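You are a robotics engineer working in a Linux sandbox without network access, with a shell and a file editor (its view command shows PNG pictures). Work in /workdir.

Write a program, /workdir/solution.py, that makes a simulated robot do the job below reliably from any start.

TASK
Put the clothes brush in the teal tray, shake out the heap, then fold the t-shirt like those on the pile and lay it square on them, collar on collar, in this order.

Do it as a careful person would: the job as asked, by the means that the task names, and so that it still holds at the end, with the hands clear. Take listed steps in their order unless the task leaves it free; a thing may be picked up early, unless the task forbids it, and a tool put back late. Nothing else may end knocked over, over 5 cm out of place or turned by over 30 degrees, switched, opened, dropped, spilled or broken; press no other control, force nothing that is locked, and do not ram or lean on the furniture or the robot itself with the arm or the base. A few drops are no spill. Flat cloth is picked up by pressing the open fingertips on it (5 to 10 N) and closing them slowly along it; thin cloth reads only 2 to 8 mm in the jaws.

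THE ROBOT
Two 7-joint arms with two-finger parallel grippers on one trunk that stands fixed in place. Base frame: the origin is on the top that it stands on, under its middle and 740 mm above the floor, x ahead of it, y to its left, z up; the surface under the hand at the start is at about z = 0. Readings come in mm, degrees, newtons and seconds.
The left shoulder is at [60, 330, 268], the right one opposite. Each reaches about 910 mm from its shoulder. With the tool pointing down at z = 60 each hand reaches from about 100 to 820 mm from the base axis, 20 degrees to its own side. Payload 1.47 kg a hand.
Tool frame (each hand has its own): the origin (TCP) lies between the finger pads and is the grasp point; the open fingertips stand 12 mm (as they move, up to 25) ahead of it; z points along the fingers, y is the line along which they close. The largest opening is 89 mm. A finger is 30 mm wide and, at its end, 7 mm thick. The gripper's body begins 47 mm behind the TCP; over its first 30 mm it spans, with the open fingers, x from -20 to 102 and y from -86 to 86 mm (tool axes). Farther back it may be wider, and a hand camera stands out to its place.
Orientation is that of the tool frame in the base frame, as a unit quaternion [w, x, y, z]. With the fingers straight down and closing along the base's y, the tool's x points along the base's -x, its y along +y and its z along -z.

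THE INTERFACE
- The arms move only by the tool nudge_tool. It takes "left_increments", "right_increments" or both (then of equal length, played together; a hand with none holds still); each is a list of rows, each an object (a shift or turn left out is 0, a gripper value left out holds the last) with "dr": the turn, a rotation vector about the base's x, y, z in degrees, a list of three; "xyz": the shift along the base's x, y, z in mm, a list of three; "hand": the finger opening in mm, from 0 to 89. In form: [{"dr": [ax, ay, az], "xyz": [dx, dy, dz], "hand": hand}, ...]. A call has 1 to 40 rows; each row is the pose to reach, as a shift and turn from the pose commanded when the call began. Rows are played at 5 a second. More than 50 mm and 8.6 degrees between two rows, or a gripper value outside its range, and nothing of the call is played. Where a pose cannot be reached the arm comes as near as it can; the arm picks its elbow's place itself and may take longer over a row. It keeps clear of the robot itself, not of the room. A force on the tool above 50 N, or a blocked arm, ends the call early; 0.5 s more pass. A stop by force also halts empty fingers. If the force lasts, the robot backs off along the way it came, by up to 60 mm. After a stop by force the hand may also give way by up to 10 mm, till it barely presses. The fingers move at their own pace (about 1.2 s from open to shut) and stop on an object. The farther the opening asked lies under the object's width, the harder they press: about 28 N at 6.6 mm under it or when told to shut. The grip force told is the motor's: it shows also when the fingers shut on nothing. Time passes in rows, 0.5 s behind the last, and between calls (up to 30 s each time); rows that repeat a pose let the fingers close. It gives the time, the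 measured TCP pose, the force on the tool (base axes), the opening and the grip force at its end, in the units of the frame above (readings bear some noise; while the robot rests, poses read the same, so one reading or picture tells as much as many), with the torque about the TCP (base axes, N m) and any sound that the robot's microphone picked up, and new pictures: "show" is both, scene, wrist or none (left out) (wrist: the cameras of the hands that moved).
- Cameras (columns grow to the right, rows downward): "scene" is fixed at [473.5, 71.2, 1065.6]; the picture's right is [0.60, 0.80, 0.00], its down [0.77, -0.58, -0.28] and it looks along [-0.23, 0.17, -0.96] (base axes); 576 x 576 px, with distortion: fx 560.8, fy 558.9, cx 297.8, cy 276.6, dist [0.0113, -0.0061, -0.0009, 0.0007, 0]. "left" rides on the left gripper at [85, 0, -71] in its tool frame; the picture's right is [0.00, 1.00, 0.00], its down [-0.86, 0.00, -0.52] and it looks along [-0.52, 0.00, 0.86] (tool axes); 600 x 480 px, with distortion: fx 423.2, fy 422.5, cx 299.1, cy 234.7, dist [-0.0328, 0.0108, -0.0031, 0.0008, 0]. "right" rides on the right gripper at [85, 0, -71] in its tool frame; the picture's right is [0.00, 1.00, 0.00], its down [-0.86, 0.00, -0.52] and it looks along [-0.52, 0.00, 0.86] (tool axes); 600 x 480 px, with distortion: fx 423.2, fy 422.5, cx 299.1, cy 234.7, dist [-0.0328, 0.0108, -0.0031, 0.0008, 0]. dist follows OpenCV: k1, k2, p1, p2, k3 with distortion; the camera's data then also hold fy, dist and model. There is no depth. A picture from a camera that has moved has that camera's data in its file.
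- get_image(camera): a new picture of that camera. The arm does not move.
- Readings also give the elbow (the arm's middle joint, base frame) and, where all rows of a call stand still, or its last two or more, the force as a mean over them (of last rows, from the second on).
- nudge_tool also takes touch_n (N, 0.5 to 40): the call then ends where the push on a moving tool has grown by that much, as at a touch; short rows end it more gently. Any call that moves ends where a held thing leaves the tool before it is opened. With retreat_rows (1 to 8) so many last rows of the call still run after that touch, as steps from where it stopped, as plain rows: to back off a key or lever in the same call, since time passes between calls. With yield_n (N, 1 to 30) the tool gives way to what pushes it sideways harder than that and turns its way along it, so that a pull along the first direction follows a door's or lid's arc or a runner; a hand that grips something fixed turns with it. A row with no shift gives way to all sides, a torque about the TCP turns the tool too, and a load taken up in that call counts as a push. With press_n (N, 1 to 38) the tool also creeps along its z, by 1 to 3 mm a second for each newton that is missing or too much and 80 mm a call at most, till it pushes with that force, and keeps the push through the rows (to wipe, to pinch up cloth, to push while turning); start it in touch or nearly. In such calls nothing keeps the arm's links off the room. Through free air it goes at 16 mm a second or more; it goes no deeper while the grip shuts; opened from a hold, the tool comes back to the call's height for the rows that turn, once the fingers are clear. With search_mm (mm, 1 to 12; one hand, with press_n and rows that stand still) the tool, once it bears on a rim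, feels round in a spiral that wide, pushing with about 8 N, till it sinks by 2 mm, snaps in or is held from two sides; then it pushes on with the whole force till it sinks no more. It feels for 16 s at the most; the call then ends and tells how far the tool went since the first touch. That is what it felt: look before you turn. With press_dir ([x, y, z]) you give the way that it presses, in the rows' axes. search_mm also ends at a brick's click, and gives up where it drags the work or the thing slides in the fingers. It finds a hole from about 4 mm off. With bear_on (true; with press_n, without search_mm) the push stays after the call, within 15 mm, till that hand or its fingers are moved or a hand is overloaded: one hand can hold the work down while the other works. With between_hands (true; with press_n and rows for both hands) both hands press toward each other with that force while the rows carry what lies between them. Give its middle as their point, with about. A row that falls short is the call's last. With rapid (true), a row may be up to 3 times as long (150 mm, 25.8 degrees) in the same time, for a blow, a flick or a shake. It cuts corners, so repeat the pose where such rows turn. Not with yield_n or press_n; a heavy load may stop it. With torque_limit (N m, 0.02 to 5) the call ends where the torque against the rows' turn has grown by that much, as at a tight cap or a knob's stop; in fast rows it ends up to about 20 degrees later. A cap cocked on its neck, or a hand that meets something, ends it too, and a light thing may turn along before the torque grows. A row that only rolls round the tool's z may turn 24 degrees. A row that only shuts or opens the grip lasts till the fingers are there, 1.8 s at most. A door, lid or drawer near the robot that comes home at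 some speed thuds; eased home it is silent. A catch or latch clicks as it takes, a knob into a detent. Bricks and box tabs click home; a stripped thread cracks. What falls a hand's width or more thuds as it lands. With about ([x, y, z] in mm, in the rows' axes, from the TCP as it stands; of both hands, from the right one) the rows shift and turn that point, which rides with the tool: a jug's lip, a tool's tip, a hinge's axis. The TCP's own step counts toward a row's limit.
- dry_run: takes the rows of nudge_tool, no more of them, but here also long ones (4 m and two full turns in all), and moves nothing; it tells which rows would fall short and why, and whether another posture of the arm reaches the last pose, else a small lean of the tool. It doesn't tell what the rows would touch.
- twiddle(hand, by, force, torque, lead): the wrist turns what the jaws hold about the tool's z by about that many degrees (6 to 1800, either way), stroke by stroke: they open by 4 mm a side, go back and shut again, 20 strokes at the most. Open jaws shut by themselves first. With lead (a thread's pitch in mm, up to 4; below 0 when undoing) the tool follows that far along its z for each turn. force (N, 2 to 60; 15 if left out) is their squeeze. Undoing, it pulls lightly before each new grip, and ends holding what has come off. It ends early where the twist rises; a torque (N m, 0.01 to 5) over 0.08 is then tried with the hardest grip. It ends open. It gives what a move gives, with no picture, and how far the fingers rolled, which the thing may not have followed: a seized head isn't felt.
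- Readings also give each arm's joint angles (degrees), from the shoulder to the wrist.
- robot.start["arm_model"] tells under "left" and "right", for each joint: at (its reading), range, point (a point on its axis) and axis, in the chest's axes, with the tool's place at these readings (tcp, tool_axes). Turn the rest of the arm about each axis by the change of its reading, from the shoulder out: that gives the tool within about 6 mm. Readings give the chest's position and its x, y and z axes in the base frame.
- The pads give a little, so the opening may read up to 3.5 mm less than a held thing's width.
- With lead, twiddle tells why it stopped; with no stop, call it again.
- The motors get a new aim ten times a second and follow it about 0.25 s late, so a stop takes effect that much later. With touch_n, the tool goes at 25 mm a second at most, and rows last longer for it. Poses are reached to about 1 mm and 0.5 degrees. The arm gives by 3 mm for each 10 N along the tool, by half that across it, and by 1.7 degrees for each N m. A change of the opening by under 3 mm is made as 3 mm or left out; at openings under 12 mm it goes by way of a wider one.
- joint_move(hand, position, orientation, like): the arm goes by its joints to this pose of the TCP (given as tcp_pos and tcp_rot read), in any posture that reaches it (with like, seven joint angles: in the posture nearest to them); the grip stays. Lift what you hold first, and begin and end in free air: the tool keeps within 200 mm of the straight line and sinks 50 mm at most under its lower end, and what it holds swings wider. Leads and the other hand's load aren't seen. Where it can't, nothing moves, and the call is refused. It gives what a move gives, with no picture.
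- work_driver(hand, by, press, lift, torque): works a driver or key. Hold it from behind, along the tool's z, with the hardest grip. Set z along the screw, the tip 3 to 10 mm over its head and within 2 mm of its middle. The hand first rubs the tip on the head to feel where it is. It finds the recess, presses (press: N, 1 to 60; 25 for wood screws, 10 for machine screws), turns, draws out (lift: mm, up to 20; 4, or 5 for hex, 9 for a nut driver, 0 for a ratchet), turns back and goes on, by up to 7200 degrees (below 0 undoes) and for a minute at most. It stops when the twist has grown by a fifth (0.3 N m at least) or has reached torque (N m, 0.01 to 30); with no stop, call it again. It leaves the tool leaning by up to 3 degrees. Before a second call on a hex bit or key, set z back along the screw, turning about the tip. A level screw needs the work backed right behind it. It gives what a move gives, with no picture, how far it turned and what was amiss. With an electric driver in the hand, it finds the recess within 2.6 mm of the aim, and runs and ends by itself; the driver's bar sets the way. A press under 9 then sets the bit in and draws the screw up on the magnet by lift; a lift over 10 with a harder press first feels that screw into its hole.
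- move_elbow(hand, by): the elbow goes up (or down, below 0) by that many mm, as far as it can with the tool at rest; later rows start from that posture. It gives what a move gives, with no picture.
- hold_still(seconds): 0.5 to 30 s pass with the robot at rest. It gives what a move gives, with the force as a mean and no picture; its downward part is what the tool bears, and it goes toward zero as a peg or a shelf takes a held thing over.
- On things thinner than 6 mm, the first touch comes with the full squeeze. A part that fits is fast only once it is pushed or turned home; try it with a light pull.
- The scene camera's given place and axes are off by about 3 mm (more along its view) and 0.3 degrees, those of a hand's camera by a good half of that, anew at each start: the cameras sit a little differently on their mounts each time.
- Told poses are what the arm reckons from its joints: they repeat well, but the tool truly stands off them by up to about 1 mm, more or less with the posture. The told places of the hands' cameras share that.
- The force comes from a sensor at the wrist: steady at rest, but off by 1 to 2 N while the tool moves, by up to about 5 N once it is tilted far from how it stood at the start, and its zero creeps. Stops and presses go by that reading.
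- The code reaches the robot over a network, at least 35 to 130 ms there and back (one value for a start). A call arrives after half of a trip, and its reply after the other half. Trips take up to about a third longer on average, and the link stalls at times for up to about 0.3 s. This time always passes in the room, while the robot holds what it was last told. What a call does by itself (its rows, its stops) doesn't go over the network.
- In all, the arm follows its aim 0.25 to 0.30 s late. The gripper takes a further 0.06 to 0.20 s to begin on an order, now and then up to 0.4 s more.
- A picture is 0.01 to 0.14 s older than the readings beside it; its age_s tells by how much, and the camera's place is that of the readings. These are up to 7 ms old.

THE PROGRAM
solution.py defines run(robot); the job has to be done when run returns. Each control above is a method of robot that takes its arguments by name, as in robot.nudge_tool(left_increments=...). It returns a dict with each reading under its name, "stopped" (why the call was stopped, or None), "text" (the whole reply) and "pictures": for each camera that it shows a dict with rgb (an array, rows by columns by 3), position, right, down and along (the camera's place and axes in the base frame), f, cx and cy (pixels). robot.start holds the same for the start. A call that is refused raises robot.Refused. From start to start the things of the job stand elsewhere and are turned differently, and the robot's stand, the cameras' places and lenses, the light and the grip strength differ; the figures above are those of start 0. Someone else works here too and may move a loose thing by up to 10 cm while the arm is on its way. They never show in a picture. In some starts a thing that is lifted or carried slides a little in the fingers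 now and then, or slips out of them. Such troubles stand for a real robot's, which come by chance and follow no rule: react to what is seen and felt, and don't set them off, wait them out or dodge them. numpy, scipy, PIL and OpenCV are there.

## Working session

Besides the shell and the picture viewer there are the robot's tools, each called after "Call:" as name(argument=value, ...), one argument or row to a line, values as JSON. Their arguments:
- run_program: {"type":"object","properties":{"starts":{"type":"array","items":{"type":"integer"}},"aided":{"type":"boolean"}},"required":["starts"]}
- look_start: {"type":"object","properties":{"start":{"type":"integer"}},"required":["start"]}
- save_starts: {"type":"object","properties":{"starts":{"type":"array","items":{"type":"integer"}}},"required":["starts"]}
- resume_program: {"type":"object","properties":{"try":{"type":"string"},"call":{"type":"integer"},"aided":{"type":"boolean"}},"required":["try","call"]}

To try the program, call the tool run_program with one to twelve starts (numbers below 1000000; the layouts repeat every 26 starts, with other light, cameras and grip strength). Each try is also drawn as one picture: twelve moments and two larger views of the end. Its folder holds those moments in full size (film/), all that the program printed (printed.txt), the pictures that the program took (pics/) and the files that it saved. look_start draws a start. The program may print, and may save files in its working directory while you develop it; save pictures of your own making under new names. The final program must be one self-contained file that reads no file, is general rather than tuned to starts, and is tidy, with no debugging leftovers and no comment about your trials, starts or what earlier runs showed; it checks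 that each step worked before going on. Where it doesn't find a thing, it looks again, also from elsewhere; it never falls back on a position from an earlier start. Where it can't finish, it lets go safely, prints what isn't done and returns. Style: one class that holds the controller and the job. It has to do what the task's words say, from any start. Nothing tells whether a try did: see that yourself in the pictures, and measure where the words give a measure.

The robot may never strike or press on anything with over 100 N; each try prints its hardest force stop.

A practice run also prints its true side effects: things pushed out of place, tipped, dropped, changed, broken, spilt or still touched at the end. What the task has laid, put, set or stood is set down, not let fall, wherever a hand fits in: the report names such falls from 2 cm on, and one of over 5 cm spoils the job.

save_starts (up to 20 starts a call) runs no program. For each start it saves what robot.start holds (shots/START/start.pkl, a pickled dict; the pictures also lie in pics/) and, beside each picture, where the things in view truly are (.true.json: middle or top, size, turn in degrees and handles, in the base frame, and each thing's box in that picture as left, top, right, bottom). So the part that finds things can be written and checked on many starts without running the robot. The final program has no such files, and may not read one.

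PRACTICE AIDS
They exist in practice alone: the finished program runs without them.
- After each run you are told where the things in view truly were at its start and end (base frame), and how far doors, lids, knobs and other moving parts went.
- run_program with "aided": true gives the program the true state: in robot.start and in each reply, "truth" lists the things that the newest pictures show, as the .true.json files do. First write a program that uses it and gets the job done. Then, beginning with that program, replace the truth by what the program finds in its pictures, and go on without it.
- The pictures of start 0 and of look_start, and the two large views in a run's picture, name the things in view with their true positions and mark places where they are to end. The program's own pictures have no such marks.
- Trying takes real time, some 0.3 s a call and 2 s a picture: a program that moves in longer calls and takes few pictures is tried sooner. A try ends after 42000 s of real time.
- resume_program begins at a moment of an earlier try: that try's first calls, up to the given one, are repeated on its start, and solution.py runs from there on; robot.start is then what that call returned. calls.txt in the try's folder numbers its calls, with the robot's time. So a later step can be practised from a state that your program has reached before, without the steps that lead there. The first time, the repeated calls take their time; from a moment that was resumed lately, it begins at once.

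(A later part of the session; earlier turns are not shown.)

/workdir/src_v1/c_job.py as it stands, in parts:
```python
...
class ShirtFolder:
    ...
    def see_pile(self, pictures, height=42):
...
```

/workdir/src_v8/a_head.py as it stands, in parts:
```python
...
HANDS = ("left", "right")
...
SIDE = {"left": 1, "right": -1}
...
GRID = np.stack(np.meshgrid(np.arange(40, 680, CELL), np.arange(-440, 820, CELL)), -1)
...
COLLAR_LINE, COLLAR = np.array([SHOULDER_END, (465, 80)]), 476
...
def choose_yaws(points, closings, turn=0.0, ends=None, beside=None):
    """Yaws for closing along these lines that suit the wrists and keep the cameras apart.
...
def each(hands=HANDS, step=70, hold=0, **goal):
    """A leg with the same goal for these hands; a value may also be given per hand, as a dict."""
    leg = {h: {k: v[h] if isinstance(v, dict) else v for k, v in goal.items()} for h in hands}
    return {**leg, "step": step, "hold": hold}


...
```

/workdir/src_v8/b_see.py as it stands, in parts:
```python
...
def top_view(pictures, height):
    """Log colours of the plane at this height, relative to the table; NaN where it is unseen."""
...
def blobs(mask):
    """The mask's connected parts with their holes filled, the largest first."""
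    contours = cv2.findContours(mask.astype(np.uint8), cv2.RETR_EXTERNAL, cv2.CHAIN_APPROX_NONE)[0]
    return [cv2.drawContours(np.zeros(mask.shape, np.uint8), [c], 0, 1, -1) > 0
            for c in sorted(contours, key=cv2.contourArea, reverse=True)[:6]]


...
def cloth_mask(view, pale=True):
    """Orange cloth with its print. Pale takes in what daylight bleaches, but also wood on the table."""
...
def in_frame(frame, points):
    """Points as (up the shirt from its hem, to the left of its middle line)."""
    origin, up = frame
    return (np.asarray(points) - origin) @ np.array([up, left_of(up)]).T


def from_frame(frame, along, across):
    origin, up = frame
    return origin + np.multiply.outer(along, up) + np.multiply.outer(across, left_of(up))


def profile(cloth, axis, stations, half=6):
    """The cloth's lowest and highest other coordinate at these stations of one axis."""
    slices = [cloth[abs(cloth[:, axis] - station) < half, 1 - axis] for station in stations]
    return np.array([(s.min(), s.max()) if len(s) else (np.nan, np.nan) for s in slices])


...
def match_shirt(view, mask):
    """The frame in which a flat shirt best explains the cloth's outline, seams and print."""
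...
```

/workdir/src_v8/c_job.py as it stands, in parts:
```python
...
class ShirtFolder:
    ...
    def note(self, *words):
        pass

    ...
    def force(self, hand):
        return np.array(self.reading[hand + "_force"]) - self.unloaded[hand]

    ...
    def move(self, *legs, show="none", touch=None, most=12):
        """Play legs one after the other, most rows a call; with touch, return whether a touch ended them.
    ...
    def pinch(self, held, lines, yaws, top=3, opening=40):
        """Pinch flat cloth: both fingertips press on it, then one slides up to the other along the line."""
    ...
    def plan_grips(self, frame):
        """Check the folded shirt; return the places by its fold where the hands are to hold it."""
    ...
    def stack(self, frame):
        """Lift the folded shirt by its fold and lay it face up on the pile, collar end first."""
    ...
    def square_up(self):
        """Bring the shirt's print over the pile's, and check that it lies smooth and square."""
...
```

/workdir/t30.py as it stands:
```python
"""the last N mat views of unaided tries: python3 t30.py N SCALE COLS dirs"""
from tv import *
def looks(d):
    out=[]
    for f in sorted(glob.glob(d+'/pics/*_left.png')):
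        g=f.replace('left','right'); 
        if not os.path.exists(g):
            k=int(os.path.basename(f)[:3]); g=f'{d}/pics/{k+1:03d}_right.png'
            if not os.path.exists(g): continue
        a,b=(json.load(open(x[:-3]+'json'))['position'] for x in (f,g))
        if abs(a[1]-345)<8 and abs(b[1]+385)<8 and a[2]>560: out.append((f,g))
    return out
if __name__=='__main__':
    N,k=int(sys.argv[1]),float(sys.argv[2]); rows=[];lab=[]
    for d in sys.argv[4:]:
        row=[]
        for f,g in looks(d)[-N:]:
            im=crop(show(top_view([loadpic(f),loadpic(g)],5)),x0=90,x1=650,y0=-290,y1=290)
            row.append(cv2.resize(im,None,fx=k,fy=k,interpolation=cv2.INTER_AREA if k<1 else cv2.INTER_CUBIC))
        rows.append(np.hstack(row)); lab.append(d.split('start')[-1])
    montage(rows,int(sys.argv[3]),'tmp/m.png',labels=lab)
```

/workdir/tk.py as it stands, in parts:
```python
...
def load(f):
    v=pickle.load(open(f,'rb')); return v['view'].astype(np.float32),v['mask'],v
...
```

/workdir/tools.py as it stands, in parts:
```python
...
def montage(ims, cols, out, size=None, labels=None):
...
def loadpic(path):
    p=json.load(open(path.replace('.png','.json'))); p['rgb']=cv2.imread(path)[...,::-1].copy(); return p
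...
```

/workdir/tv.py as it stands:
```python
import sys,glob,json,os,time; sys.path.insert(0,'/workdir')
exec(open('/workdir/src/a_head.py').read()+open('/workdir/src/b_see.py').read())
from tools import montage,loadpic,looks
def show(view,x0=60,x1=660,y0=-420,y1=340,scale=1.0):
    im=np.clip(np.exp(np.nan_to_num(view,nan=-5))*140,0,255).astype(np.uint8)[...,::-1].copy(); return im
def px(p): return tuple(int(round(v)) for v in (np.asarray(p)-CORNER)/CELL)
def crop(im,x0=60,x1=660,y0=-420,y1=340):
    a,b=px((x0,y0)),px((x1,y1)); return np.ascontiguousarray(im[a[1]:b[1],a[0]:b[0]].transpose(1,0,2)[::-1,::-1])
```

View /workdir/tmp/m.png

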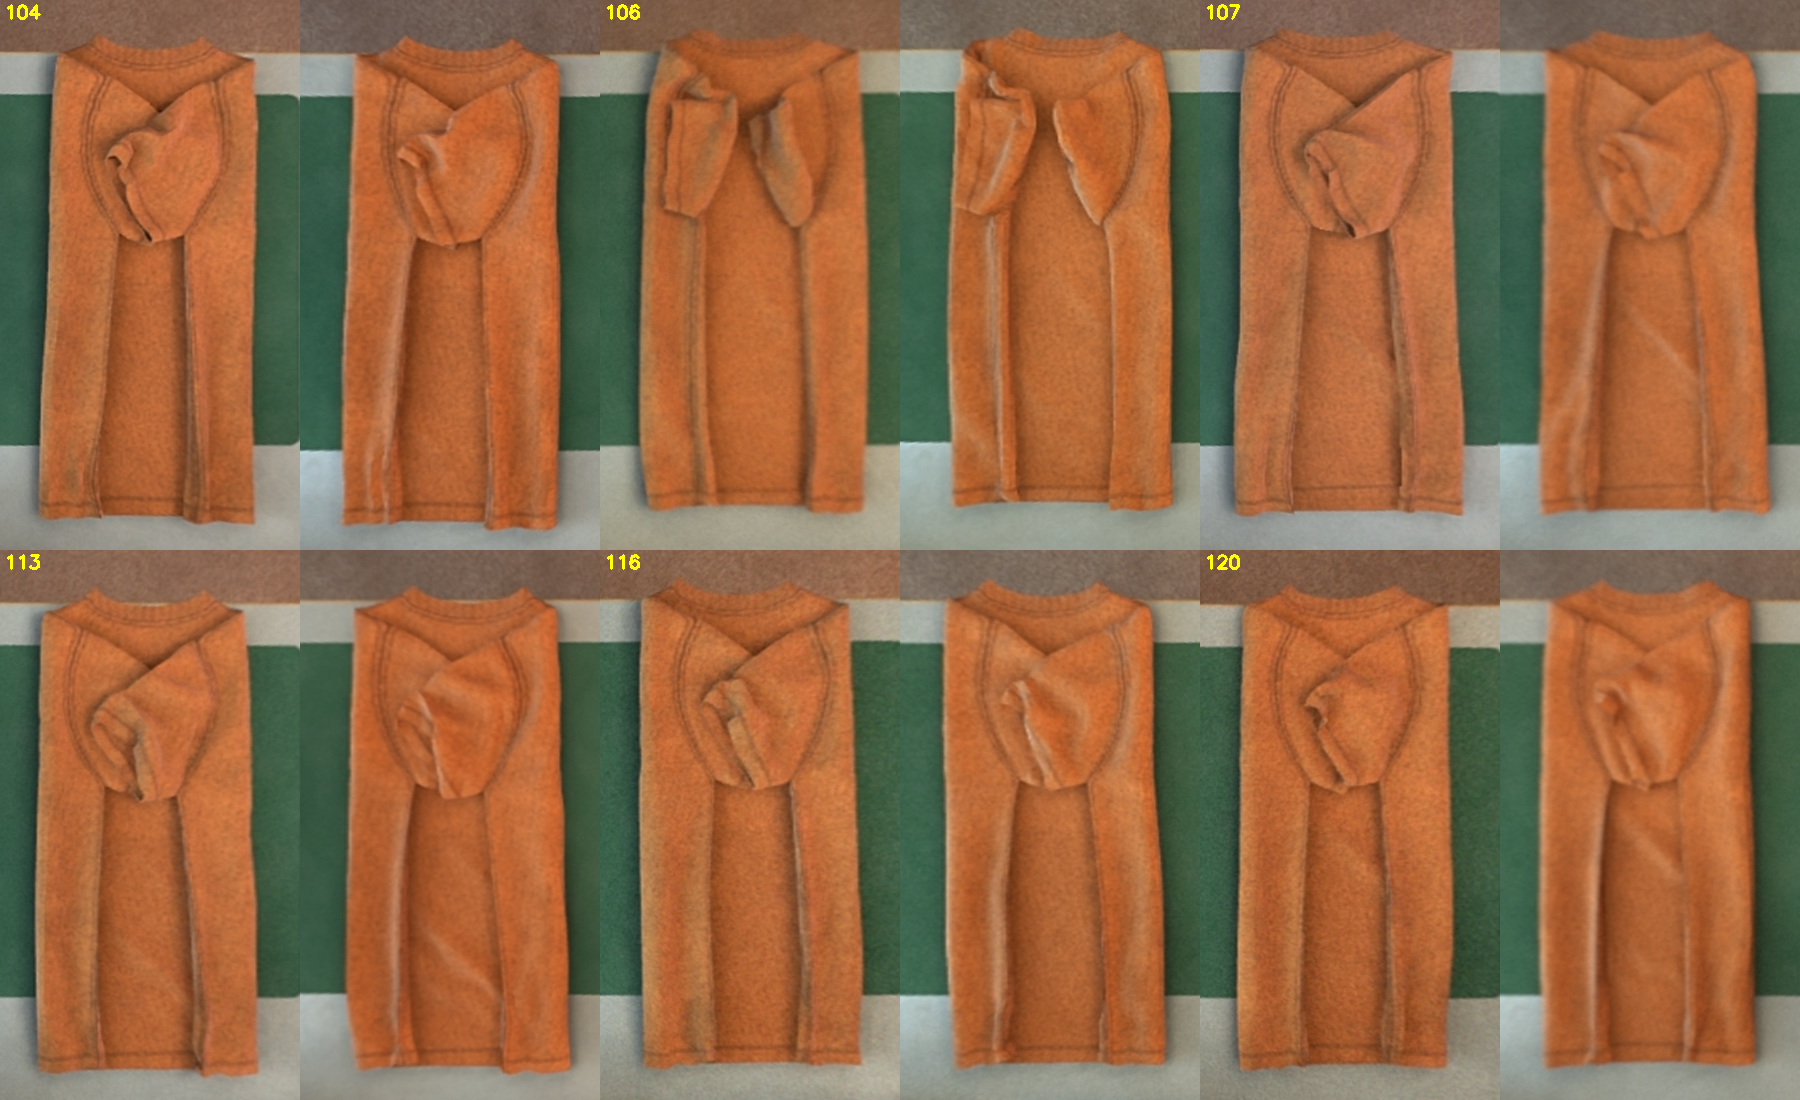

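```bash
cd /workdir && ls runs/019_start107/pics | tail -24 | tr '\n' ' '; echo; cat runs/019_start107/pics/$(ls runs/019_start107/pics | grep json | tail -1); echo; head -3 runs/019_start107/calls.txt; sed -n 75,135p runs/019_start107/calls.txt | tr '\n' ';'; cat mk.sh mkfinal.py; wc -l src/*; cat src/d_dev.py
```

```text
131_right.json 131_right.png 136_left.json 136_left.png 136_right.json 136_right.png 142_left.json 142_left.png 142_right.json 142_right.png 147_left.json 147_left.png 147_right.json 147_right.png 154_left.json 154_left.png 154_right.json 154_right.png 156_left.json 156_left.png 166_right.json 166_right.png 167_left.json 167_left.png 
{"position": [354.6, 630.9, 545.5], "right": [1.0, 0.002, 0.0046], "down": [-0.0006, -0.8567, 0.5158], "along": [0.0049, -0.5158, -0.8567], "f": 423.2, "cx": 299.1, "cy": 234.7, "fy": 422.5, "dist": [-0.0328, 0.0108, -0.0031, 0.0008, 0], "model": "radial", "age_s": 0.12}
1 2.5 s nudge_tool
2 4.9 s nudge_tool
3 7.1 s nudge_tool
75 170.1 s nudge_tool;76 172.1 s nudge_tool;77 174.9 s nudge_tool;78 176.9 s nudge_tool;79 178.6 s dry_run;80 180.8 s nudge_tool;81 183.1 s nudge_tool;82 184.9 s nudge_tool;83 188.7 s nudge_tool;84 189.5 s nudge_tool;85 193.3 s nudge_tool;86 196.7 s nudge_tool;87 199.1 s nudge_tool;88 202.0 s nudge_tool;89 204.8 s nudge_tool;90 206.9 s nudge_tool;91 208.4 s dry_run;92 211.5 s nudge_tool;93 213.7 s nudge_tool;94 215.5 s nudge_tool;95 218.6 s nudge_tool;96 219.4 s nudge_tool;97 222.4 s nudge_tool;98 225.1 s nudge_tool;99 227.7 s nudge_tool;100 230.5 s nudge_tool;101 233.3 s nudge_tool;102 236.1 s nudge_tool;103 241.0 s nudge_tool;104 247.8 s nudge_tool;105 249.0 s nudge_tool;106 251.4 s nudge_tool;107 255.9 s nudge_tool;108 257.7 s nudge_tool;109 260.6 s nudge_tool;110 262.6 s nudge_tool;111 265.0 s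 nudge_tool;112 268.6 s nudge_tool;113 270.4 s nudge_tool;114 273.3 s nudge_tool;115 275.4 s nudge_tool;116 277.9 s nudge_tool;117 281.6 s nudge_tool;118 283.5 s nudge_tool;119 286.5 s nudge_tool;120 289.3 s nudge_tool;121 291.4 s nudge_tool;122 293.6 s nudge_tool;123 295.7 s nudge_tool;124 298.9 s nudge_tool;125 301.1 s nudge_tool;126 303.9 s nudge_tool;127 307.1 s nudge_tool;128 310.3 s nudge_tool;129 312.5 s nudge_tool;130 314.6 s nudge_tool;131 316.8 s nudge_tool;132 319.1 s nudge_tool;133 321.1 s nudge_tool;cd /workdir && cat src/a_head.py src/b_see.py src/c_job.py src/d_dev.py src/e_var.py > solution.py
"""solution.py = the sources without the development notes"""
import re
s=''.join(open('/workdir/src/%s.py'%n).read() for n in ('a_head','b_see','c_job'))
s=s.replace('    def note(self, *words):\n        pass\n\n','')
s=re.sub(r'except RuntimeError as trouble:\n\s+self\.note\("trouble", trouble\)\n','except RuntimeError:\n',s)
s=re.sub(r'^ +self\.note\(.*\)\n','',s,flags=re.M)
s=re.sub(r'view, mask = self\.look\(\)\n(?=( +for hand in HANDS \* 2| +self\.check_sides))','_, mask = self.look()\n',s)
assert 'note' not in s
open('/workdir/solution.py','w').write(s)
  148 src/a_head.py
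  311 src/b_see.py
  664 src/c_job.py
   43 src/d_dev.py
    7 src/e_var.py
   25 src/x_exp.py
 1198 total


# ================================================================ development only
import os, time, traceback, pickle
class Spy:
    def __init__(s, robot, dev): s.r=robot; s.dev=dev; s.start=robot.start; s.Refused=robot.Refused; s.n=0
    def shot(s,c='left'):
        p=s.get_image(camera=c)['pictures'][c]; cv2.imwrite('f%03d_%s.jpg'%(s.n,c[0]),np.asarray(p['rgb'])[...,::-1])
    def __getattr__(s, name):
        def call(**kw):
            if time.time()-s.dev.t0>s.dev.CAP: raise TimeoutError
            if s.dev.film and kw.get('show')=='none': kw['show']='wrist'
            r=getattr(s.r,name)(**kw); s.n+=1
            if s.dev.film and name=='nudge_tool':
                for c,p in r['pictures'].items(): cv2.imwrite('f%03d_%s.jpg'%(s.n,c[0]),np.asarray(p['rgb'])[...,::-1])
            with open('text.txt','a') as f: print('#',s.n,name,'\n',r['text'],file=f)
            return r
        return call
class Dev(ShirtFolder):
    CAP=14500; film=False
    def __init__(s, robot):
        s.f=open('log.txt','w'); s.t0=time.time(); s.k=0
        super().__init__(Spy(robot,s))
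    def fold_sides(s,*a): s.film=True; return super().fold_sides(*a)
    def take_back(s): s.film=False; return super().take_back()
    def note(s, what, *a):
        if what=='state': view,mask,frame=a[0],a[1],a[-1]; a=(*a,int(shows_front(view,mask,frame)),[round(misfit(mask,frame,[l])) for l in (HEM_LINE,SIDE_LINE,COLLAR_LINE)],round(creased(view,mask,frame,30,430,135),1),round(creased(view,mask,frame,0,80,172),1))
        r=s.reading; truth=[t for t in r.get('truth',[]) if 't-shirt' in t['name']]
        if a and isinstance(a[0],np.ndarray) and a[0].ndim==3:
            view,mask,pts=a[:3]; a=a[3:]; s.k+=1
            pickle.dump(dict(what=what,call=s.robot.n,t=r['t'],view=view.astype(np.float16),mask=mask,pts=pts,rest=a,truth=truth,pile=s.pile),open('v%02d.pkl'%s.k,'wb')); a=('v%02d'%s.k,*a)
        def fmt(x):
            if isinstance(x,(tuple,list)): return '('+' '.join(map(fmt,x))+')'
            if isinstance(x,np.ndarray): return str(np.round(x,2 if abs(x).max()<2 else 0).tolist()).replace('.0,',',').replace('.0]',']').replace(' ','')
            return '%.1f'%x if isinstance(x,float) else str(x)
        print('#%d %.0f/%.0f'%(s.robot.n,r['t'],time.time()-s.t0),what,*map(fmt,a),'|',*['%s %s o%.1f Fz%.1f'%(h[0],fmt(s.pose(h)[:3]),r[h+'_opening'],s.force(h)[2]) for h in HANDS],file=s.f,flush=True)
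        if truth: print(s.robot.n,what,truth,file=open('truth.txt','a'))
        if what in ('lifted','above','down') : s.robot.shot('scene')
def run(robot):
    j=Dev(robot); n=int(os.getcwd().split('start')[-1])
    try: variant(j,n); j.run()
    except TimeoutError: print('timeout',file=j.f,flush=True)
    except Exception: traceback.print_exc(file=j.f); j.f.flush(); print('exception')
```

```bash
cd /workdir && wc -l runs/019_start*/calls.txt; for d in runs/019_start*; do echo -n "$d $(ls $d/pics | tail -1) $(tail -1 $d/calls.txt); "; done; echo; ls runs/019_start107/pics | grep png | tr '\n' ' '; cat runs/019_start107/calls.txt | awk '{printf "%s:%s%s ", $1,$2,($4=="nudge_tool"?"":"("$4")")}'
```

```text
  146 runs/019_start104/calls.txt
  157 runs/019_start106/calls.txt
  133 runs/019_start107/calls.txt
  100 runs/019_start108/calls.txt
  118 runs/019_start109/calls.txt
  140 runs/019_start111/calls.txt
  153 runs/019_start113/calls.txt
  136 runs/019_start116/calls.txt
  191 runs/019_start117/calls.txt
  182 runs/019_start120/calls.txt
  158 runs/019_start122/calls.txt
  109 runs/019_start128/calls.txt
 1723 total
runs/019_start104 182_left.png 146 338.9 s nudge_tool; runs/019_start106 195_left.png 157 372.6 s nudge_tool; runs/019_start107 167_left.png 133 321.1 s nudge_tool; runs/019_start108 129_left.png 100 250.6 s nudge_tool; runs/019_start109 148_left.png 118 256.9 s nudge_tool; runs/019_start111 175_left.png 140 327.1 s nudge_tool; runs/019_start113 190_left.png 153 348.2 s nudge_tool; runs/019_start116 170_left.png 136 325.9 s nudge_tool; runs/019_start117 233_left.png 191 454.2 s nudge_tool; runs/019_start120 222_left.png 182 423.2 s nudge_tool; runs/019_start122 195_left.png 158 360.9 s nudge_tool; runs/019_start128 140_left.png 109 267.8 s nudge_tool;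 
000_left.png 000_right.png 000_scene.png 002_right.png 003_left.png 005_left.png 006_left.png 007_left.png 014_left.png 019_left.png 020_left.png 020_right.png 029_left.png 029_right.png 038_left.png 038_right.png 059_left.png 059_right.png 076_left.png 076_right.png 088_left.png 088_right.png 102_left.png 102_right.png 117_left.png 117_right.png 131_left.png 131_right.png 136_left.png 136_right.png 142_left.png 142_right.png 147_left.png 147_right.png 154_left.png 154_right.png 156_left.png 166_right.png 167_left.png 1:2.5 2:4.9 3:7.1 4:8.9 5:10.8 6:13.5 7:14.8 8:16.6 9:18.7 10:20.0 11:21.8 12:23.7 13:25.5 14:27.1 15:29.5 16:31.7 17:34.8 18:37.4 19:39.2 20:40.6 21:43.6 22:48.5 23:51.6 24:53.8 25:55.8 26:57.2 27:60.0 28:62.0 29:67.0 30:69.4 31:71.7 32:73.5 33:75.5 34:78.5 35:79.4 36:80.2 37:81.1 38:81.9 39:82.7 40:85.8 41:89.0 42:91.4 43:93.4 44:96.3 45:98.3 46:99.8(dry_run) 47:102.0 48:103.8 49:105.6 50:108.7 51:109.5 52:113.2 53:116.6 54:119.5 55:121.5 56:124.3 57:126.3 58:127.7(dry_run) 59:130.7 60:132.7 61:134.6 62:137.7 63:138.6 64:141.8 65:144.1 66:146.3 67:149.1 68:150.3(dry_run) 69:153.3 70:155.1 71:158.9 72:160.0 73:162.8 74:166.2 75:170.1 76:172.1 77:174.9 78:176.9 79:178.6(dry_run) 80:180.8 81:183.1 82:184.9 83:188.7 84:189.5 85:193.3 86:196.7 87:199.1 88:202.0 89:204.8 90:206.9 91:208.4(dry_run) 92:211.5 93:213.7 94:215.5 95:218.6 96:219.4 97:222.4 98:225.1 99:227.7 100:230.5 101:233.3 102:236.1 103:241.0 104:247.8 105:249.0 106:251.4 107:255.9 108:257.7 109:260.6 110:262.6 111:265.0 112:268.6 113:270.4 114:273.3 115:275.4 116:277.9 117:281.6 118:283.5 119:286.5 120:289.3 121:291.4 122:293.6 123:295.7 124:298.9 125:301.1 126:303.9 127:307.1 128:310.3 129:312.5 130:314.6 131:316.8 132:319.1 133:321.1 
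```

```bash
cd /workdir && d=runs/017_start99; wc -l $d/calls.txt; grep -c '^# ' $d/text.txt; tail -22 $d/log.txt | cut -c1-150; ls $d/pics | tail -1; tail -45 $d/calls.txt | awk '{printf "%s:%s%s ", $1,$2,($4=="nudge_tool"?"":"("$4")")}'; echo; grep -A3 '^# ' $d/text.txt | grep -E '^# |^ ?t:' | tail -90 | tr '\n' ' ' | cut -c1-2500
```

```text
143 runs/017_start99/calls.txt
143
#109 247/8074 landed | l [513,-4,13] o2.8 Fz0.6 r [162,70,12] o3.7 Fz0.3
#111 251/8145 side v10 ([151,-4] [1,0.07]) | l [370,260,491] o88.3 Fz0.0 r [371,-301,490] o88.8 Fz0.0
#112 254/8177 pressed | l [174,-171,2] o40.0 Fz5.9 r [529,-237,2] o40.5 Fz4.7
#113 256/8249 pinched | l [173,-153,2] o2.8 Fz5.5 r [528,-218,3] o2.8 Fz5.9
#114 259/8362 landed | l [167,-75,12] o2.8 Fz0.4 r [510,38,18] o2.8 Fz0.3
#116 264/8433 side v11 ([151,-4] [1,0.07]) | l [371,261,489] o88.8 Fz0.0 r [370,-299,490] o88.8 Fz0.0
#116 264/8433 sides 9.4 | l [371,261,489] o88.8 Fz0.0 r [370,-299,490] o88.8 Fz0.0
#117 268/8468 pressed | l [146,68,4] o43.9 Fz2.0 r [157,-80,3] o44.4 Fz4.0
#118 270/8547 pinched | l [169,68,5] o3.2 Fz6.1 r [179,-77,4] o3.2 Fz7.1
#120 276/8898 landed | l [605,98,20] o3.2 Fz0.8 r [615,-50,19] o3.2 Fz0.4
#122 280/9033 packet v12 ([151,-4] [1,0.07]) | l [369,260,491] o88.8 Fz0.0 r [370,-300,490] o88.8 Fz0.0
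#122 280/9033 sides 9.4 | l [369,260,491] o88.8 Fz0.0 r [370,-300,490] o88.8 Fz0.0
#122 280/9033 plan [252,258] [75,-78] 501.1 | l [369,260,491] o88.8 Fz0.0 r [370,-300,490] o88.8 Fz0.0
#124 285/9089 pressed | l [407,87,4] o46.7 Fz9.8 r [424,-64,4] o46.5 Fz6.7
#125 288/9241 scooped | l [427,87,9] o7.6 Fz5.4 r [443,-62,9] o8.1 Fz4.4
#126 290/9405 lifted | l [612,102,262] o7.6 Fz-0.2 r [622,-52,253] o7.6 Fz-0.3
#129 295/9662 above | l [291,516,282] o7.6 Fz0.3 r [303,364,275] o7.6 Fz1.0
#132 300/9917 down | l [483,532,86] o7.6 Fz1.1 r [488,380,95] o7.6 Fz1.2
#136 307/10053 final v13 ([418,451] [1,0.08]) 0 [-13,-7] | l [418,544,450] o88.8 Fz0.0 r [370,-100,350] o88.8 Fz0.2
#140 313/10259 pressed | l [487,529,62] o29.7 Fz3.5 r [499,386,74] o29.9 Fz5.9
#143 320/10391 final v14 ([418,451] [1,0.08]) 0 [0.53,-1.34] | l [418,545,450] o88.8 Fz0.0 r [370,-99,350] o88.3 Fz0.1
#143 320/10391 checked 14.4 10.0 [-0.53,1.34] 0.0 | l [418,545,450] o88.8 Fz0.0 r [370,-99,350] o88.3 Fz0.1
99:215.7 100:218.6 101:220.7 102:223.6 103:227.3 104:234.0 105:235.3 106:237.7 107:241.8 108:243.7 109:246.6 110:248.7 111:251.2 112:254.4 113:256.2 114:259.3 115:261.4 116:263.8 117:267.6 118:269.6 119:272.6 120:275.6 121:277.8 122:280.1 123:282.1 124:285.3 125:287.6 126:290.2 127:290.4(get_image) 128:293.0 129:295.3 130:295.4(get_image) 131:297.6 132:299.7 133:299.9(get_image) 134:302.1 135:305.1 136:307.1 137:310.6 138:311.4 139:312.3 140:313.2 141:315.2 142:318.1 143:320.1 
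 t: 209.6 # 98 nudge_tool   t: 213.1 # 99 nudge_tool   t: 215.7 # 100 nudge_tool   t: 218.6 # 101 nudge_tool   t: 220.7 # 102 nudge_tool   t: 223.6 # 103 nudge_tool   t: 227.3 # 104 nudge_tool   t: 234.0 # 105 nudge_tool   t: 235.3 # 106 nudge_tool   t: 237.7 # 107 nudge_tool   t: 241.8 # 108 nudge_tool   t: 243.7 # 109 nudge_tool   t: 246.6 # 110 nudge_tool   t: 248.7 # 111 nudge_tool   t: 251.2 # 112 nudge_tool   t: 254.4 # 113 nudge_tool   t: 256.2 # 114 nudge_tool   t: 259.3 # 115 nudge_tool   t: 261.4 # 116 nudge_tool   t: 263.8 # 117 nudge_tool   t: 267.6 # 118 nudge_tool   t: 269.6 # 119 nudge_tool   t: 272.6 # 120 nudge_tool   t: 275.6 # 121 nudge_tool   t: 277.8 # 122 nudge_tool   t: 280.1 # 123 nudge_tool   t: 282.1 # 124 nudge_tool   t: 285.3 # 125 nudge_tool   t: 287.6 # 126 nudge_tool   t: 290.2 # 127 get_image  # 128 nudge_tool   t: 293.0 # 129 nudge_tool   t: 295.3 # 130 get_image  # 131 nudge_tool   t: 297.6 # 132 nudge_tool   t: 299.7 # 133 get_image  # 134 nudge_tool   t: 302.1 # 135 nudge_tool   t: 305.1 # 136 nudge_tool   t: 307.1 # 137 nudge_tool   t: 310.6 # 138 nudge_tool   t: 311.4 # 139 nudge_tool   t: 312.3 # 140 nudge_tool   t: 313.2 # 141 nudge_tool   t: 315.2 # 142 nudge_tool   t: 318.1 # 143 nudge_tool   t: 320.1 ls: cannot access 'runs/017_start99/pics': No such file or directory
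```

```bash
cd /workdir && ls runs/017_start99 | tr '\n' ' ' | cut -c1-1500; echo; for d in runs/017_start*; do echo $d $(grep -B3 ' packet' $d/log.txt | grep -E 'pinched|landed' | tail -2 | cut -d'|' -f1,2 | tr '\n' ' '); done
```

```text
calls.txt f107_l.jpg f107_r.jpg f108_l.jpg f108_r.jpg f109_l.jpg f109_r.jpg f110_l.jpg f110_r.jpg f111_l.jpg f111_r.jpg f112_l.jpg f112_r.jpg f113_l.jpg f113_r.jpg f114_l.jpg f114_r.jpg f115_l.jpg f115_r.jpg f116_l.jpg f116_r.jpg f117_l.jpg f117_r.jpg f118_l.jpg f118_r.jpg f119_l.jpg f119_r.jpg f120_l.jpg f120_r.jpg f121_l.jpg f121_r.jpg f122_l.jpg f122_r.jpg f123_l.jpg f124_l.jpg f124_r.jpg f125_l.jpg f125_r.jpg f126_l.jpg f126_r.jpg f127_s.jpg f128_l.jpg f128_r.jpg f129_l.jpg f129_r.jpg f130_s.jpg f131_l.jpg f131_r.jpg f132_l.jpg f132_r.jpg f133_s.jpg f134_l.jpg f134_r.jpg f135_r.jpg f136_l.jpg f137_l.jpg f137_r.jpg f138_l.jpg f139_l.jpg f140_l.jpg f141_l.jpg f141_r.jpg f142_r.jpg f143_l.jpg film.png log.txt printed.txt solution.py text.txt truth.txt v01.pkl v02.pkl v03.pkl v04.pkl v05.pkl v06.pkl v07.pkl v08.pkl v09.pkl v10.pkl v11.pkl v12.pkl v13.pkl v14.pkl 

runs/017_start101 #115 273/9048 pinched | l [168,70,4] o3.1 Fz10.6 r [168,-75,4] o3.1 Fz5.8 #117 278/9294 landed | l [606,71,20] o3.1 Fz0.2 r [607,-76,20] o3.1 Fz0.9
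runs/017_start88
runs/017_start89
runs/017_start90 #158 378/11531 pinched | l [169,70,4] o3.4 Fz6.0 r [173,-76,5] o2.7 Fz7.0 #160 384/11783 landed | l [603,80,20] o3.0 Fz0.2 r [607,-68,19] o2.7 Fz0.6
runs/017_start91 #126 271/10240 pinched | l [166,75,5] o3.0 Fz5.8 r [172,-76,4] o3.3 Fz6.0 #128 277/10517 landed | l [604,96,20] o3.0 Fz0.0 r [609,-58,19] o3.3 Fz0.6
runs/017_start92 #154 330/10841 pinched | l [170,70,5] o3.5 Fz8.0 r [170,-78,5] o3.5 Fz6.4 #156 335/11096 landed | l [609,69,20] o3.2 Fz0.1 r [605,-81,19] o3.5 Fz0.6
runs/017_start93 #138 298/10628 pinched | l [168,73,4] o3.2 Fz9.9 r [171,-77,5] o3.2 Fz5.8 #140 304/10864 landed | l [605,78,19] o3.2 Fz0.2 r [607,-75,20] o2.9 Fz0.2
runs/017_start95
runs/017_start96
runs/017_start97 #128 288/10334 pinched | l [167,73,5] o3.9 Fz7.3 r [169,-71,4] o3.6 Fz6.2 #130 293/10572 landed | l [605,75,19] o3.9 Fz0.3 r [606,-73,19] o3.6 Fz0.5
runs/017_start98 #107 252/9119 pinched | l [173,74,5] o2.7 Fz6.5 r [172,-82,4] o3.1 Fz7.1 #109 258/9427 landed | l [602,75,19] o2.7 Fz1.2 r [604,-84,19] o3.1 Fz0.2
runs/017_start99 #118 270/8547 pinched | l [169,68,5] o3.2 Fz6.1 r [179,-77,4] o3.2 Fz7.1 #120 276/8898 landed | l [605,98,20] o3.2 Fz0.8 r [615,-50,19] o3.2 Fz0.4
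```

```bash
cd /workdir && cat > t34.py <<'EOF'
from tv import *
ims=[];lab=[]
for s,n in ((99,120),(101,117),(97,130)):
    d=f'runs/017_start{s}'
    for k in (n-2,n,n+1):
        for c in 'lr':
            im=cv2.imread(f'{d}/f{k:03d}_{c}.jpg'); im=im[100:,60:540]
            ims.append(cv2.resize(np.clip(im*1.2,0,255).astype(np.uint8),None,fx=0.68,fy=0.68,interpolation=cv2.INTER_AREA)); lab.append(f'{s} {k}{c}')
montage(ims,6,'tmp/m.png',labels=lab)
EOF
python3 t34.py
```

```text
(no output)
```

View /workdir/tmp/m.png

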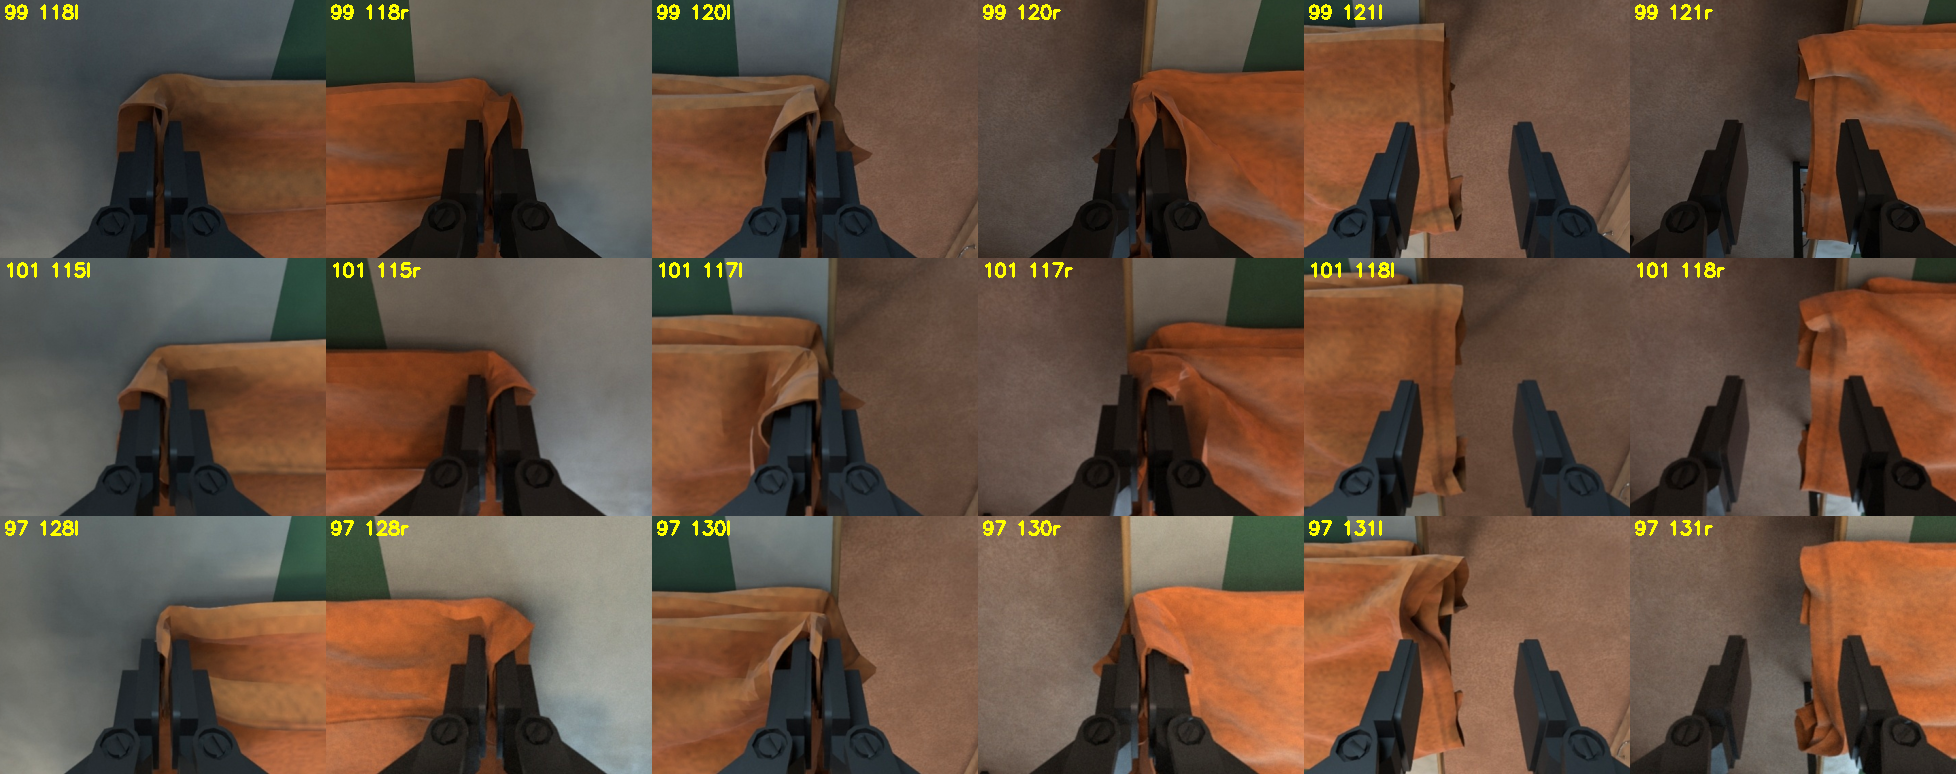

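```bash
cd /workdir && cat src/e_var.py; cat > t35.py <<'EOF'
from t30 import *
import pickle
d=sys.argv[1]
def look(fg):
    view=top_view([loadpic(x) for x in fg],5); return view,blobs(cloth_mask(view)&(GRID[...,1]<300))[0]
L=looks(d); view,mask=look(L[-4]); frame=match_shirt(view,mask)
pile=see_pile([loadpic(sorted(glob.glob(d+'/pics/*_left.png'))[1])])
print(L[-4:],frame,pile)
pickle.dump((frame,pile),open('tmp/state%s.pkl'%d.split('start')[-1],'wb'))
EOF
python3 t35.py runs/019_start107; grep -n "def fold_in_half" -A18 src/c_job.py; grep -n "def turn_over" -A14 src/c_job.py; grep -n "def release" -A12 src/c_job.py
```

```text
def variant(j,n):
    if os.environ.get('MOCKFLAT'):
        def flat():
            view,mask=j.look(); frame=match_shirt(view,mask); j.unroll_cuffs(frame,HANDS); j.look(); j.unroll_cuffs(frame,['right']); view,mask=j.look(); return mask,frame
        j.spread_out=flat
        j.check_sides=lambda *a: None
        j.ATTEMPTS=1
[('runs/019_start107/pics/136_left.png', 'runs/019_start107/pics/136_right.png'), ('runs/019_start107/pics/142_left.png', 'runs/019_start107/pics/142_right.png'), ('runs/019_start107/pics/147_left.png', 'runs/019_start107/pics/147_right.png'), ('runs/019_start107/pics/154_left.png', 'runs/019_start107/pics/154_right.png')] (array([149.43840529,  -2.86395017]), array([0.99981446, 0.01926275])) {'middle': array([354.18914795, 449.31112671]), 'axis': array([0.99527463, 0.09709998]), 'length': np.float64(236.05950835885548), 'width': np.float64(209.0656812468104), 'frame': (array([354.18914795, 449.31112671]), array([0.99527463, 0.09709998])), 'print': array([422.55489614, 454.96142433])}
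511:    def fold_in_half(self, mask, frame):
512-        """Lay the hem on the shoulders."""
513-        cloth = in_frame(frame, GRID[mask])
514-        right, left = np.nanmedian(profile(cloth, 0, (20, 30, 40)), 0)
515-        middle, half = (left + right) / 2, max((left - right) / 2 - 31, 74)
516-        stations = {h: middle + SIDE[h] * half for h in HANDS}
517-        hem = np.nanmedian(profile(cloth, 1, range(-70, 71, 14))[:, 0])
518-        edges = {h: profile(cloth, 1, [stations[h]], 12)[0, 0] for h in HANDS}
519-        if not all(abs(edge) < 50 for edge in edges.values()):
520-            raise RuntimeError("the hem is not where it was laid")
521-        grips = {h: max(edges[h], hem) + 26 for h in HANDS}
522-        self.turn_over({h: from_frame(frame, grips[h], stations[h]) for h in HANDS}, frame[1],
523-                       {h: COLLAR + 10 + (edges[h] + hem) / 2 - 2 * grips[h] for h in HANDS},
524-                       {h: 19 for h in HANDS}, 4, top=6, opening=44)
525-
526-    # ------------------------------------------------------------ stacking
527-
528-    def plan_grips(self, frame):
529-        """Check the folded shirt; return the places by its fold where the hands are to hold it."""
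464:    def turn_over(self, held, inward, ways, landings, rise, **pinch):
465-        """Pinch these points, carry each its way inward in an arc, and stroke it flat there."""
466-        lines = {h: inward for h in held}
467-        self.pinch(held, lines, choose_yaws(held, lines), **pinch)
468-        self.move(*[each(held, 45, at={h: held[h] + inward * ways[h] / 2 * (1 - np.cos(angle)) for h in held},
469-                         z={h: landings[h] + 0.38 * ways[h] * np.sin(angle) for h in held})
470-                    for angle in np.radians((35, 70, 105, 140, 165, 180))])
471-        self.note("landed")
472-        self.release(inward, held, 38, rise)
473-
474-    def fold_in(self, mask, frame, side, tips, landings):
475-        """Fold the cloth at these points of its edge (per hand) in to the pile's width."""
476-        inward = -side * left_of(frame[1])
477-        held = {h: grip_point(mask, tip) + 14 * inward for h, tip in tips.items()}
478-        for hand in held:
278:    def release(self, onward, hands=HANDS, stroke=45, rise=0):
279-        """Open the fingers while going onward, and stroke the cloth's edge flat with them."""
280-        def leg(step, way, up, **more):
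281-            return each(hands, step, at={h: self.aim[h][:2] + way * np.asarray(onward) for h in hands},
282-                        z={h: self.aim[h][2] + up for h in hands}, **more)
283-
284-        self.check_hold(hands)
285-        self.move(leg(7, 20, 0, opening=40), leg(13, stroke, rise), leg(35, stroke, 65))
286-
287-    def let_go(self):
288-        """Lay down on the mat whatever cloth the hands hold up, and take them out of the way."""
289-        holding = [h for h in HANDS if self.holds_cloth(h) and self.aim[h][2] > 45]
290-        self.stand_aside([h for h in HANDS if h not in holding])
```

```bash
cd /workdir && cat > src/x_half.py <<'EOF'


class Half(Dev):
    film=True
    P=dict(inset=31,least=74,grip=26,opening=44,target=10,land=dict(left=19,right=19),rise=4,stroke=38,split=False,stack=False,open2=40,top=6)
    def fold_in_half(s, mask, frame):
        P=s.P; cloth = in_frame(frame, GRID[mask])
        right, left = np.nanmedian(profile(cloth, 0, (20, 30, 40)), 0)
        middle, half = (left + right) / 2, max((left - right) / 2 - P['inset'], P['least'])
        stations = {h: middle + SIDE[h] * half for h in HANDS}
        hem = np.nanmedian(profile(cloth, 1, range(-70, 71, 14))[:, 0])
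        edges = {h: profile(cloth, 1, [stations[h]], 12)[0, 0] for h in HANDS}
        grips = {h: max(edges[h], hem) + P['grip'] for h in HANDS}
        held={h: from_frame(frame, grips[h], stations[h]) for h in HANDS}; inward=frame[1]
        ways={h: COLLAR + P['target'] + (edges[h] + hem) / 2 - 2 * grips[h] for h in HANDS}; landings=P['land']
        lines = {h: inward for h in held}
        s.pinch(held, lines, choose_yaws(held, lines), top=P['top'], opening=P['opening'])
        s.move(*[each(held, 45, at={h: held[h] + inward * ways[h] / 2 * (1 - np.cos(angle)) for h in held},
                         z={h: landings[h] + 0.38 * ways[h] * np.sin(angle) for h in held})
                    for angle in np.radians((35, 70, 105, 140, 165, 180))])
        s.note("landed")
        def leg(step, way, up, **more):
            return each(HANDS, step, at={h: s.aim[h][:2] + way * inward for h in HANDS}, z={h: s.aim[h][2] + up for h in HANDS}, **more)
        legs=P['legs'](leg) if 'legs' in P else [leg(7, P['open2']/2, 0, opening=P['open2']), leg(13, P['stroke'], P['rise']), leg(35, P['stroke'], 65)]
        if P['split']:
            for l in legs: s.move(l); s.note('leg',s.force('left'),s.force('right'))
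        else: s.move(*legs)
def run(robot):
    j=Half(robot); frame,j.pile=pickle.load(open('/workdir/tmp/state%s.pkl'%STATE,'rb')); j.P={**j.P,**VAR}; j.shaken=True
    j.unloaded={h:np.array(robot.start[h+'_force']) for h in HANDS}
    try:
        view=top_view([robot.start['pictures'][h] for h in HANDS],5); mask=blobs(cloth_mask(view)&(GRID[...,1]<300))[0]; j.note('start',view,mask,frame)
        j.fold_in_half(mask,frame)
        if j.P['stack']: j.stack(frame); j.square_up()
        else: j.plan_grips(frame)
    except Exception: traceback.print_exc(file=j.f); j.f.flush(); print('exception')
EOF
cat > mkx.sh <<'EOF'
cd /workdir && cat src/a_head.py src/b_see.py src/c_job.py src/d_dev.py src/x_half.py > solution.py && echo "STATE=$1; VAR=dict($2)" >> solution.py && python3 -c "import solution"
EOF
sh mkx.sh 107 "split=True"
```

```text
(no output)
```

Call:
resume_program(
  try="019_start107",
  call=116,
)

```text
start 107: the program ran to its end; ended at 297 s after 8 calls; force stops 0; side effects: none; picture: runs/020_start107/film.png
truly, at the start (base frame, mm): clothes brush middle [479.0, 255.0, 15.0], turned 69.0 degrees; teal tray top [428.0, 647.0, 4.0], turned 85.0 degrees; orange t-shirt middle [432.0, 29.0, 37.0], its own corners (two of the hem, then the upper outer ends) [[349.0, 38.0, 2.0], [440.0, 55.0, 2.0], [450.0, -73.0, 1.0], [375.0, 103.0, 1.0]], the middle of its top edge [528.0, -35.0, 2.0], 17% lying open; folded orange t-shirt middle [348.0, 448.0, 40.0], turned 97.0 degrees; folded orange t-shirt middle [347.0, 440.0, 19.0], turned 94.0 degrees; shirt board middle [350.0, 447.0, 5.0], turned 96.0 degrees; teal tray middle [428.0, 647.0, 10.0], turned 85.0 degrees; yellow duster middle [118.0, 658.0, 22.0], its own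 corners [[-4.0, 639.0, 21.0], [58.0, 664.0, 0.0], [226.0, 642.0, 2.0], [251.0, 664.0, 25.0]], 20% lying open
truly, at the end (base frame, mm): clothes brush middle [429.0, 648.0, 19.0], turned 85.0 degrees; teal tray top [428.0, 647.0, 4.0], turned 85.0 degrees; orange t-shirt middle [516.0, -2.0, 10.0], its own corners (two of the hem, then the upper outer ends) [[639.0, -51.0, -32.0], [636.0, 76.0, -17.0], [524.0, -44.0, 12.0], [517.0, 38.0, 18.0]], the middle of its top edge [625.0, 10.0, -6.0], 29% lying open
```

```bash
cd /workdir; ls runs/020_start107; cut -c1-200 runs/020_start107/log.txt
```

```text
calls.txt
f001_l.jpg
f001_r.jpg
f002_l.jpg
f002_r.jpg
f003_l.jpg
f003_r.jpg
f004_l.jpg
f004_r.jpg
f005_l.jpg
f005_r.jpg
f006_l.jpg
f006_r.jpg
f007_l.jpg
f007_r.jpg
f008_l.jpg
f008_r.jpg
film
film.png
log.txt
pics
printed.txt
solution.py
text.txt
v01.pkl
v02.pkl
#0 278/0 start v01 | l [370,260,490] o88.9 Fz0.0 r [370,-300,490] o88.5 Fz0.0
#1 282/26 pressed | l [150,80,4] o44.5 Fz2.8 r [154,-85,4] o44.1 Fz2.8
#2 284/82 pinched | l [172,79,4] o2.7 Fz6.2 r [176,-84,5] o3.5 Fz6.8
#4 290/256 landed | l [607,89,20] o2.7 Fz-0.1 r [610,-77,19] o3.1 Fz1.1
#5 291/305 leg [0.3,0,-0.2] [0.2,-0.4,0] | l [626,89,20] o40.2 Fz-0.2 r [630,-76,19] o40.6 Fz0.0
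#6 292/330 leg [0,-0.1,-0.2] [0.3,-0.5,-0.1] | l [644,90,23] o40.2 Fz-0.2 r [647,-76,23] o40.6 Fz-0.1
#7 294/366 leg [0.5,0.2,-0.1] [-0.1,-0.1,0] | l [644,89,84] o40.2 Fz-0.1 r [648,-76,83] o40.6 Fz0.0
#8 296/387 packet v02 ([149,-3] [1,0.02]) | l [370,259,491] o88.9 Fz0.0 r [370,-300,489] o88.9 Fz0.0
#8 296/387 sides 15.0 | l [370,259,491] o88.9 Fz0.0 r [370,-300,489] o88.9 Fz0.0
#8 296/388 plan [258,271] [72,-86] 505.0 | l [370,259,491] o88.9 Fz0.0 r [370,-300,489] o88.9 Fz0.0
```

```bash
cd /workdir && cat > t36.py <<'EOF'
"""film of a resumed half fold: python3 t36.py dir frames..."""
from tv import *
d=sys.argv[1]; ims=[];lab=[]
for c in 'lr':
    for k in map(int,sys.argv[2:]):
        im=cv2.imread(f'{d}/f{k:03d}_{c}.jpg'); im=im[60:,60:540]
        ims.append(cv2.resize(np.clip(im*1.4,0,255).astype(np.uint8),None,fx=0.66,fy=0.66,interpolation=cv2.INTER_AREA)); lab.append(f'{k}{c}')
montage(ims,len(sys.argv)-2,'tmp/m.png',labels=lab)
EOF
python3 t36.py runs/020_start107 2 3 4 5 6 7
```

```text
(no output)
```

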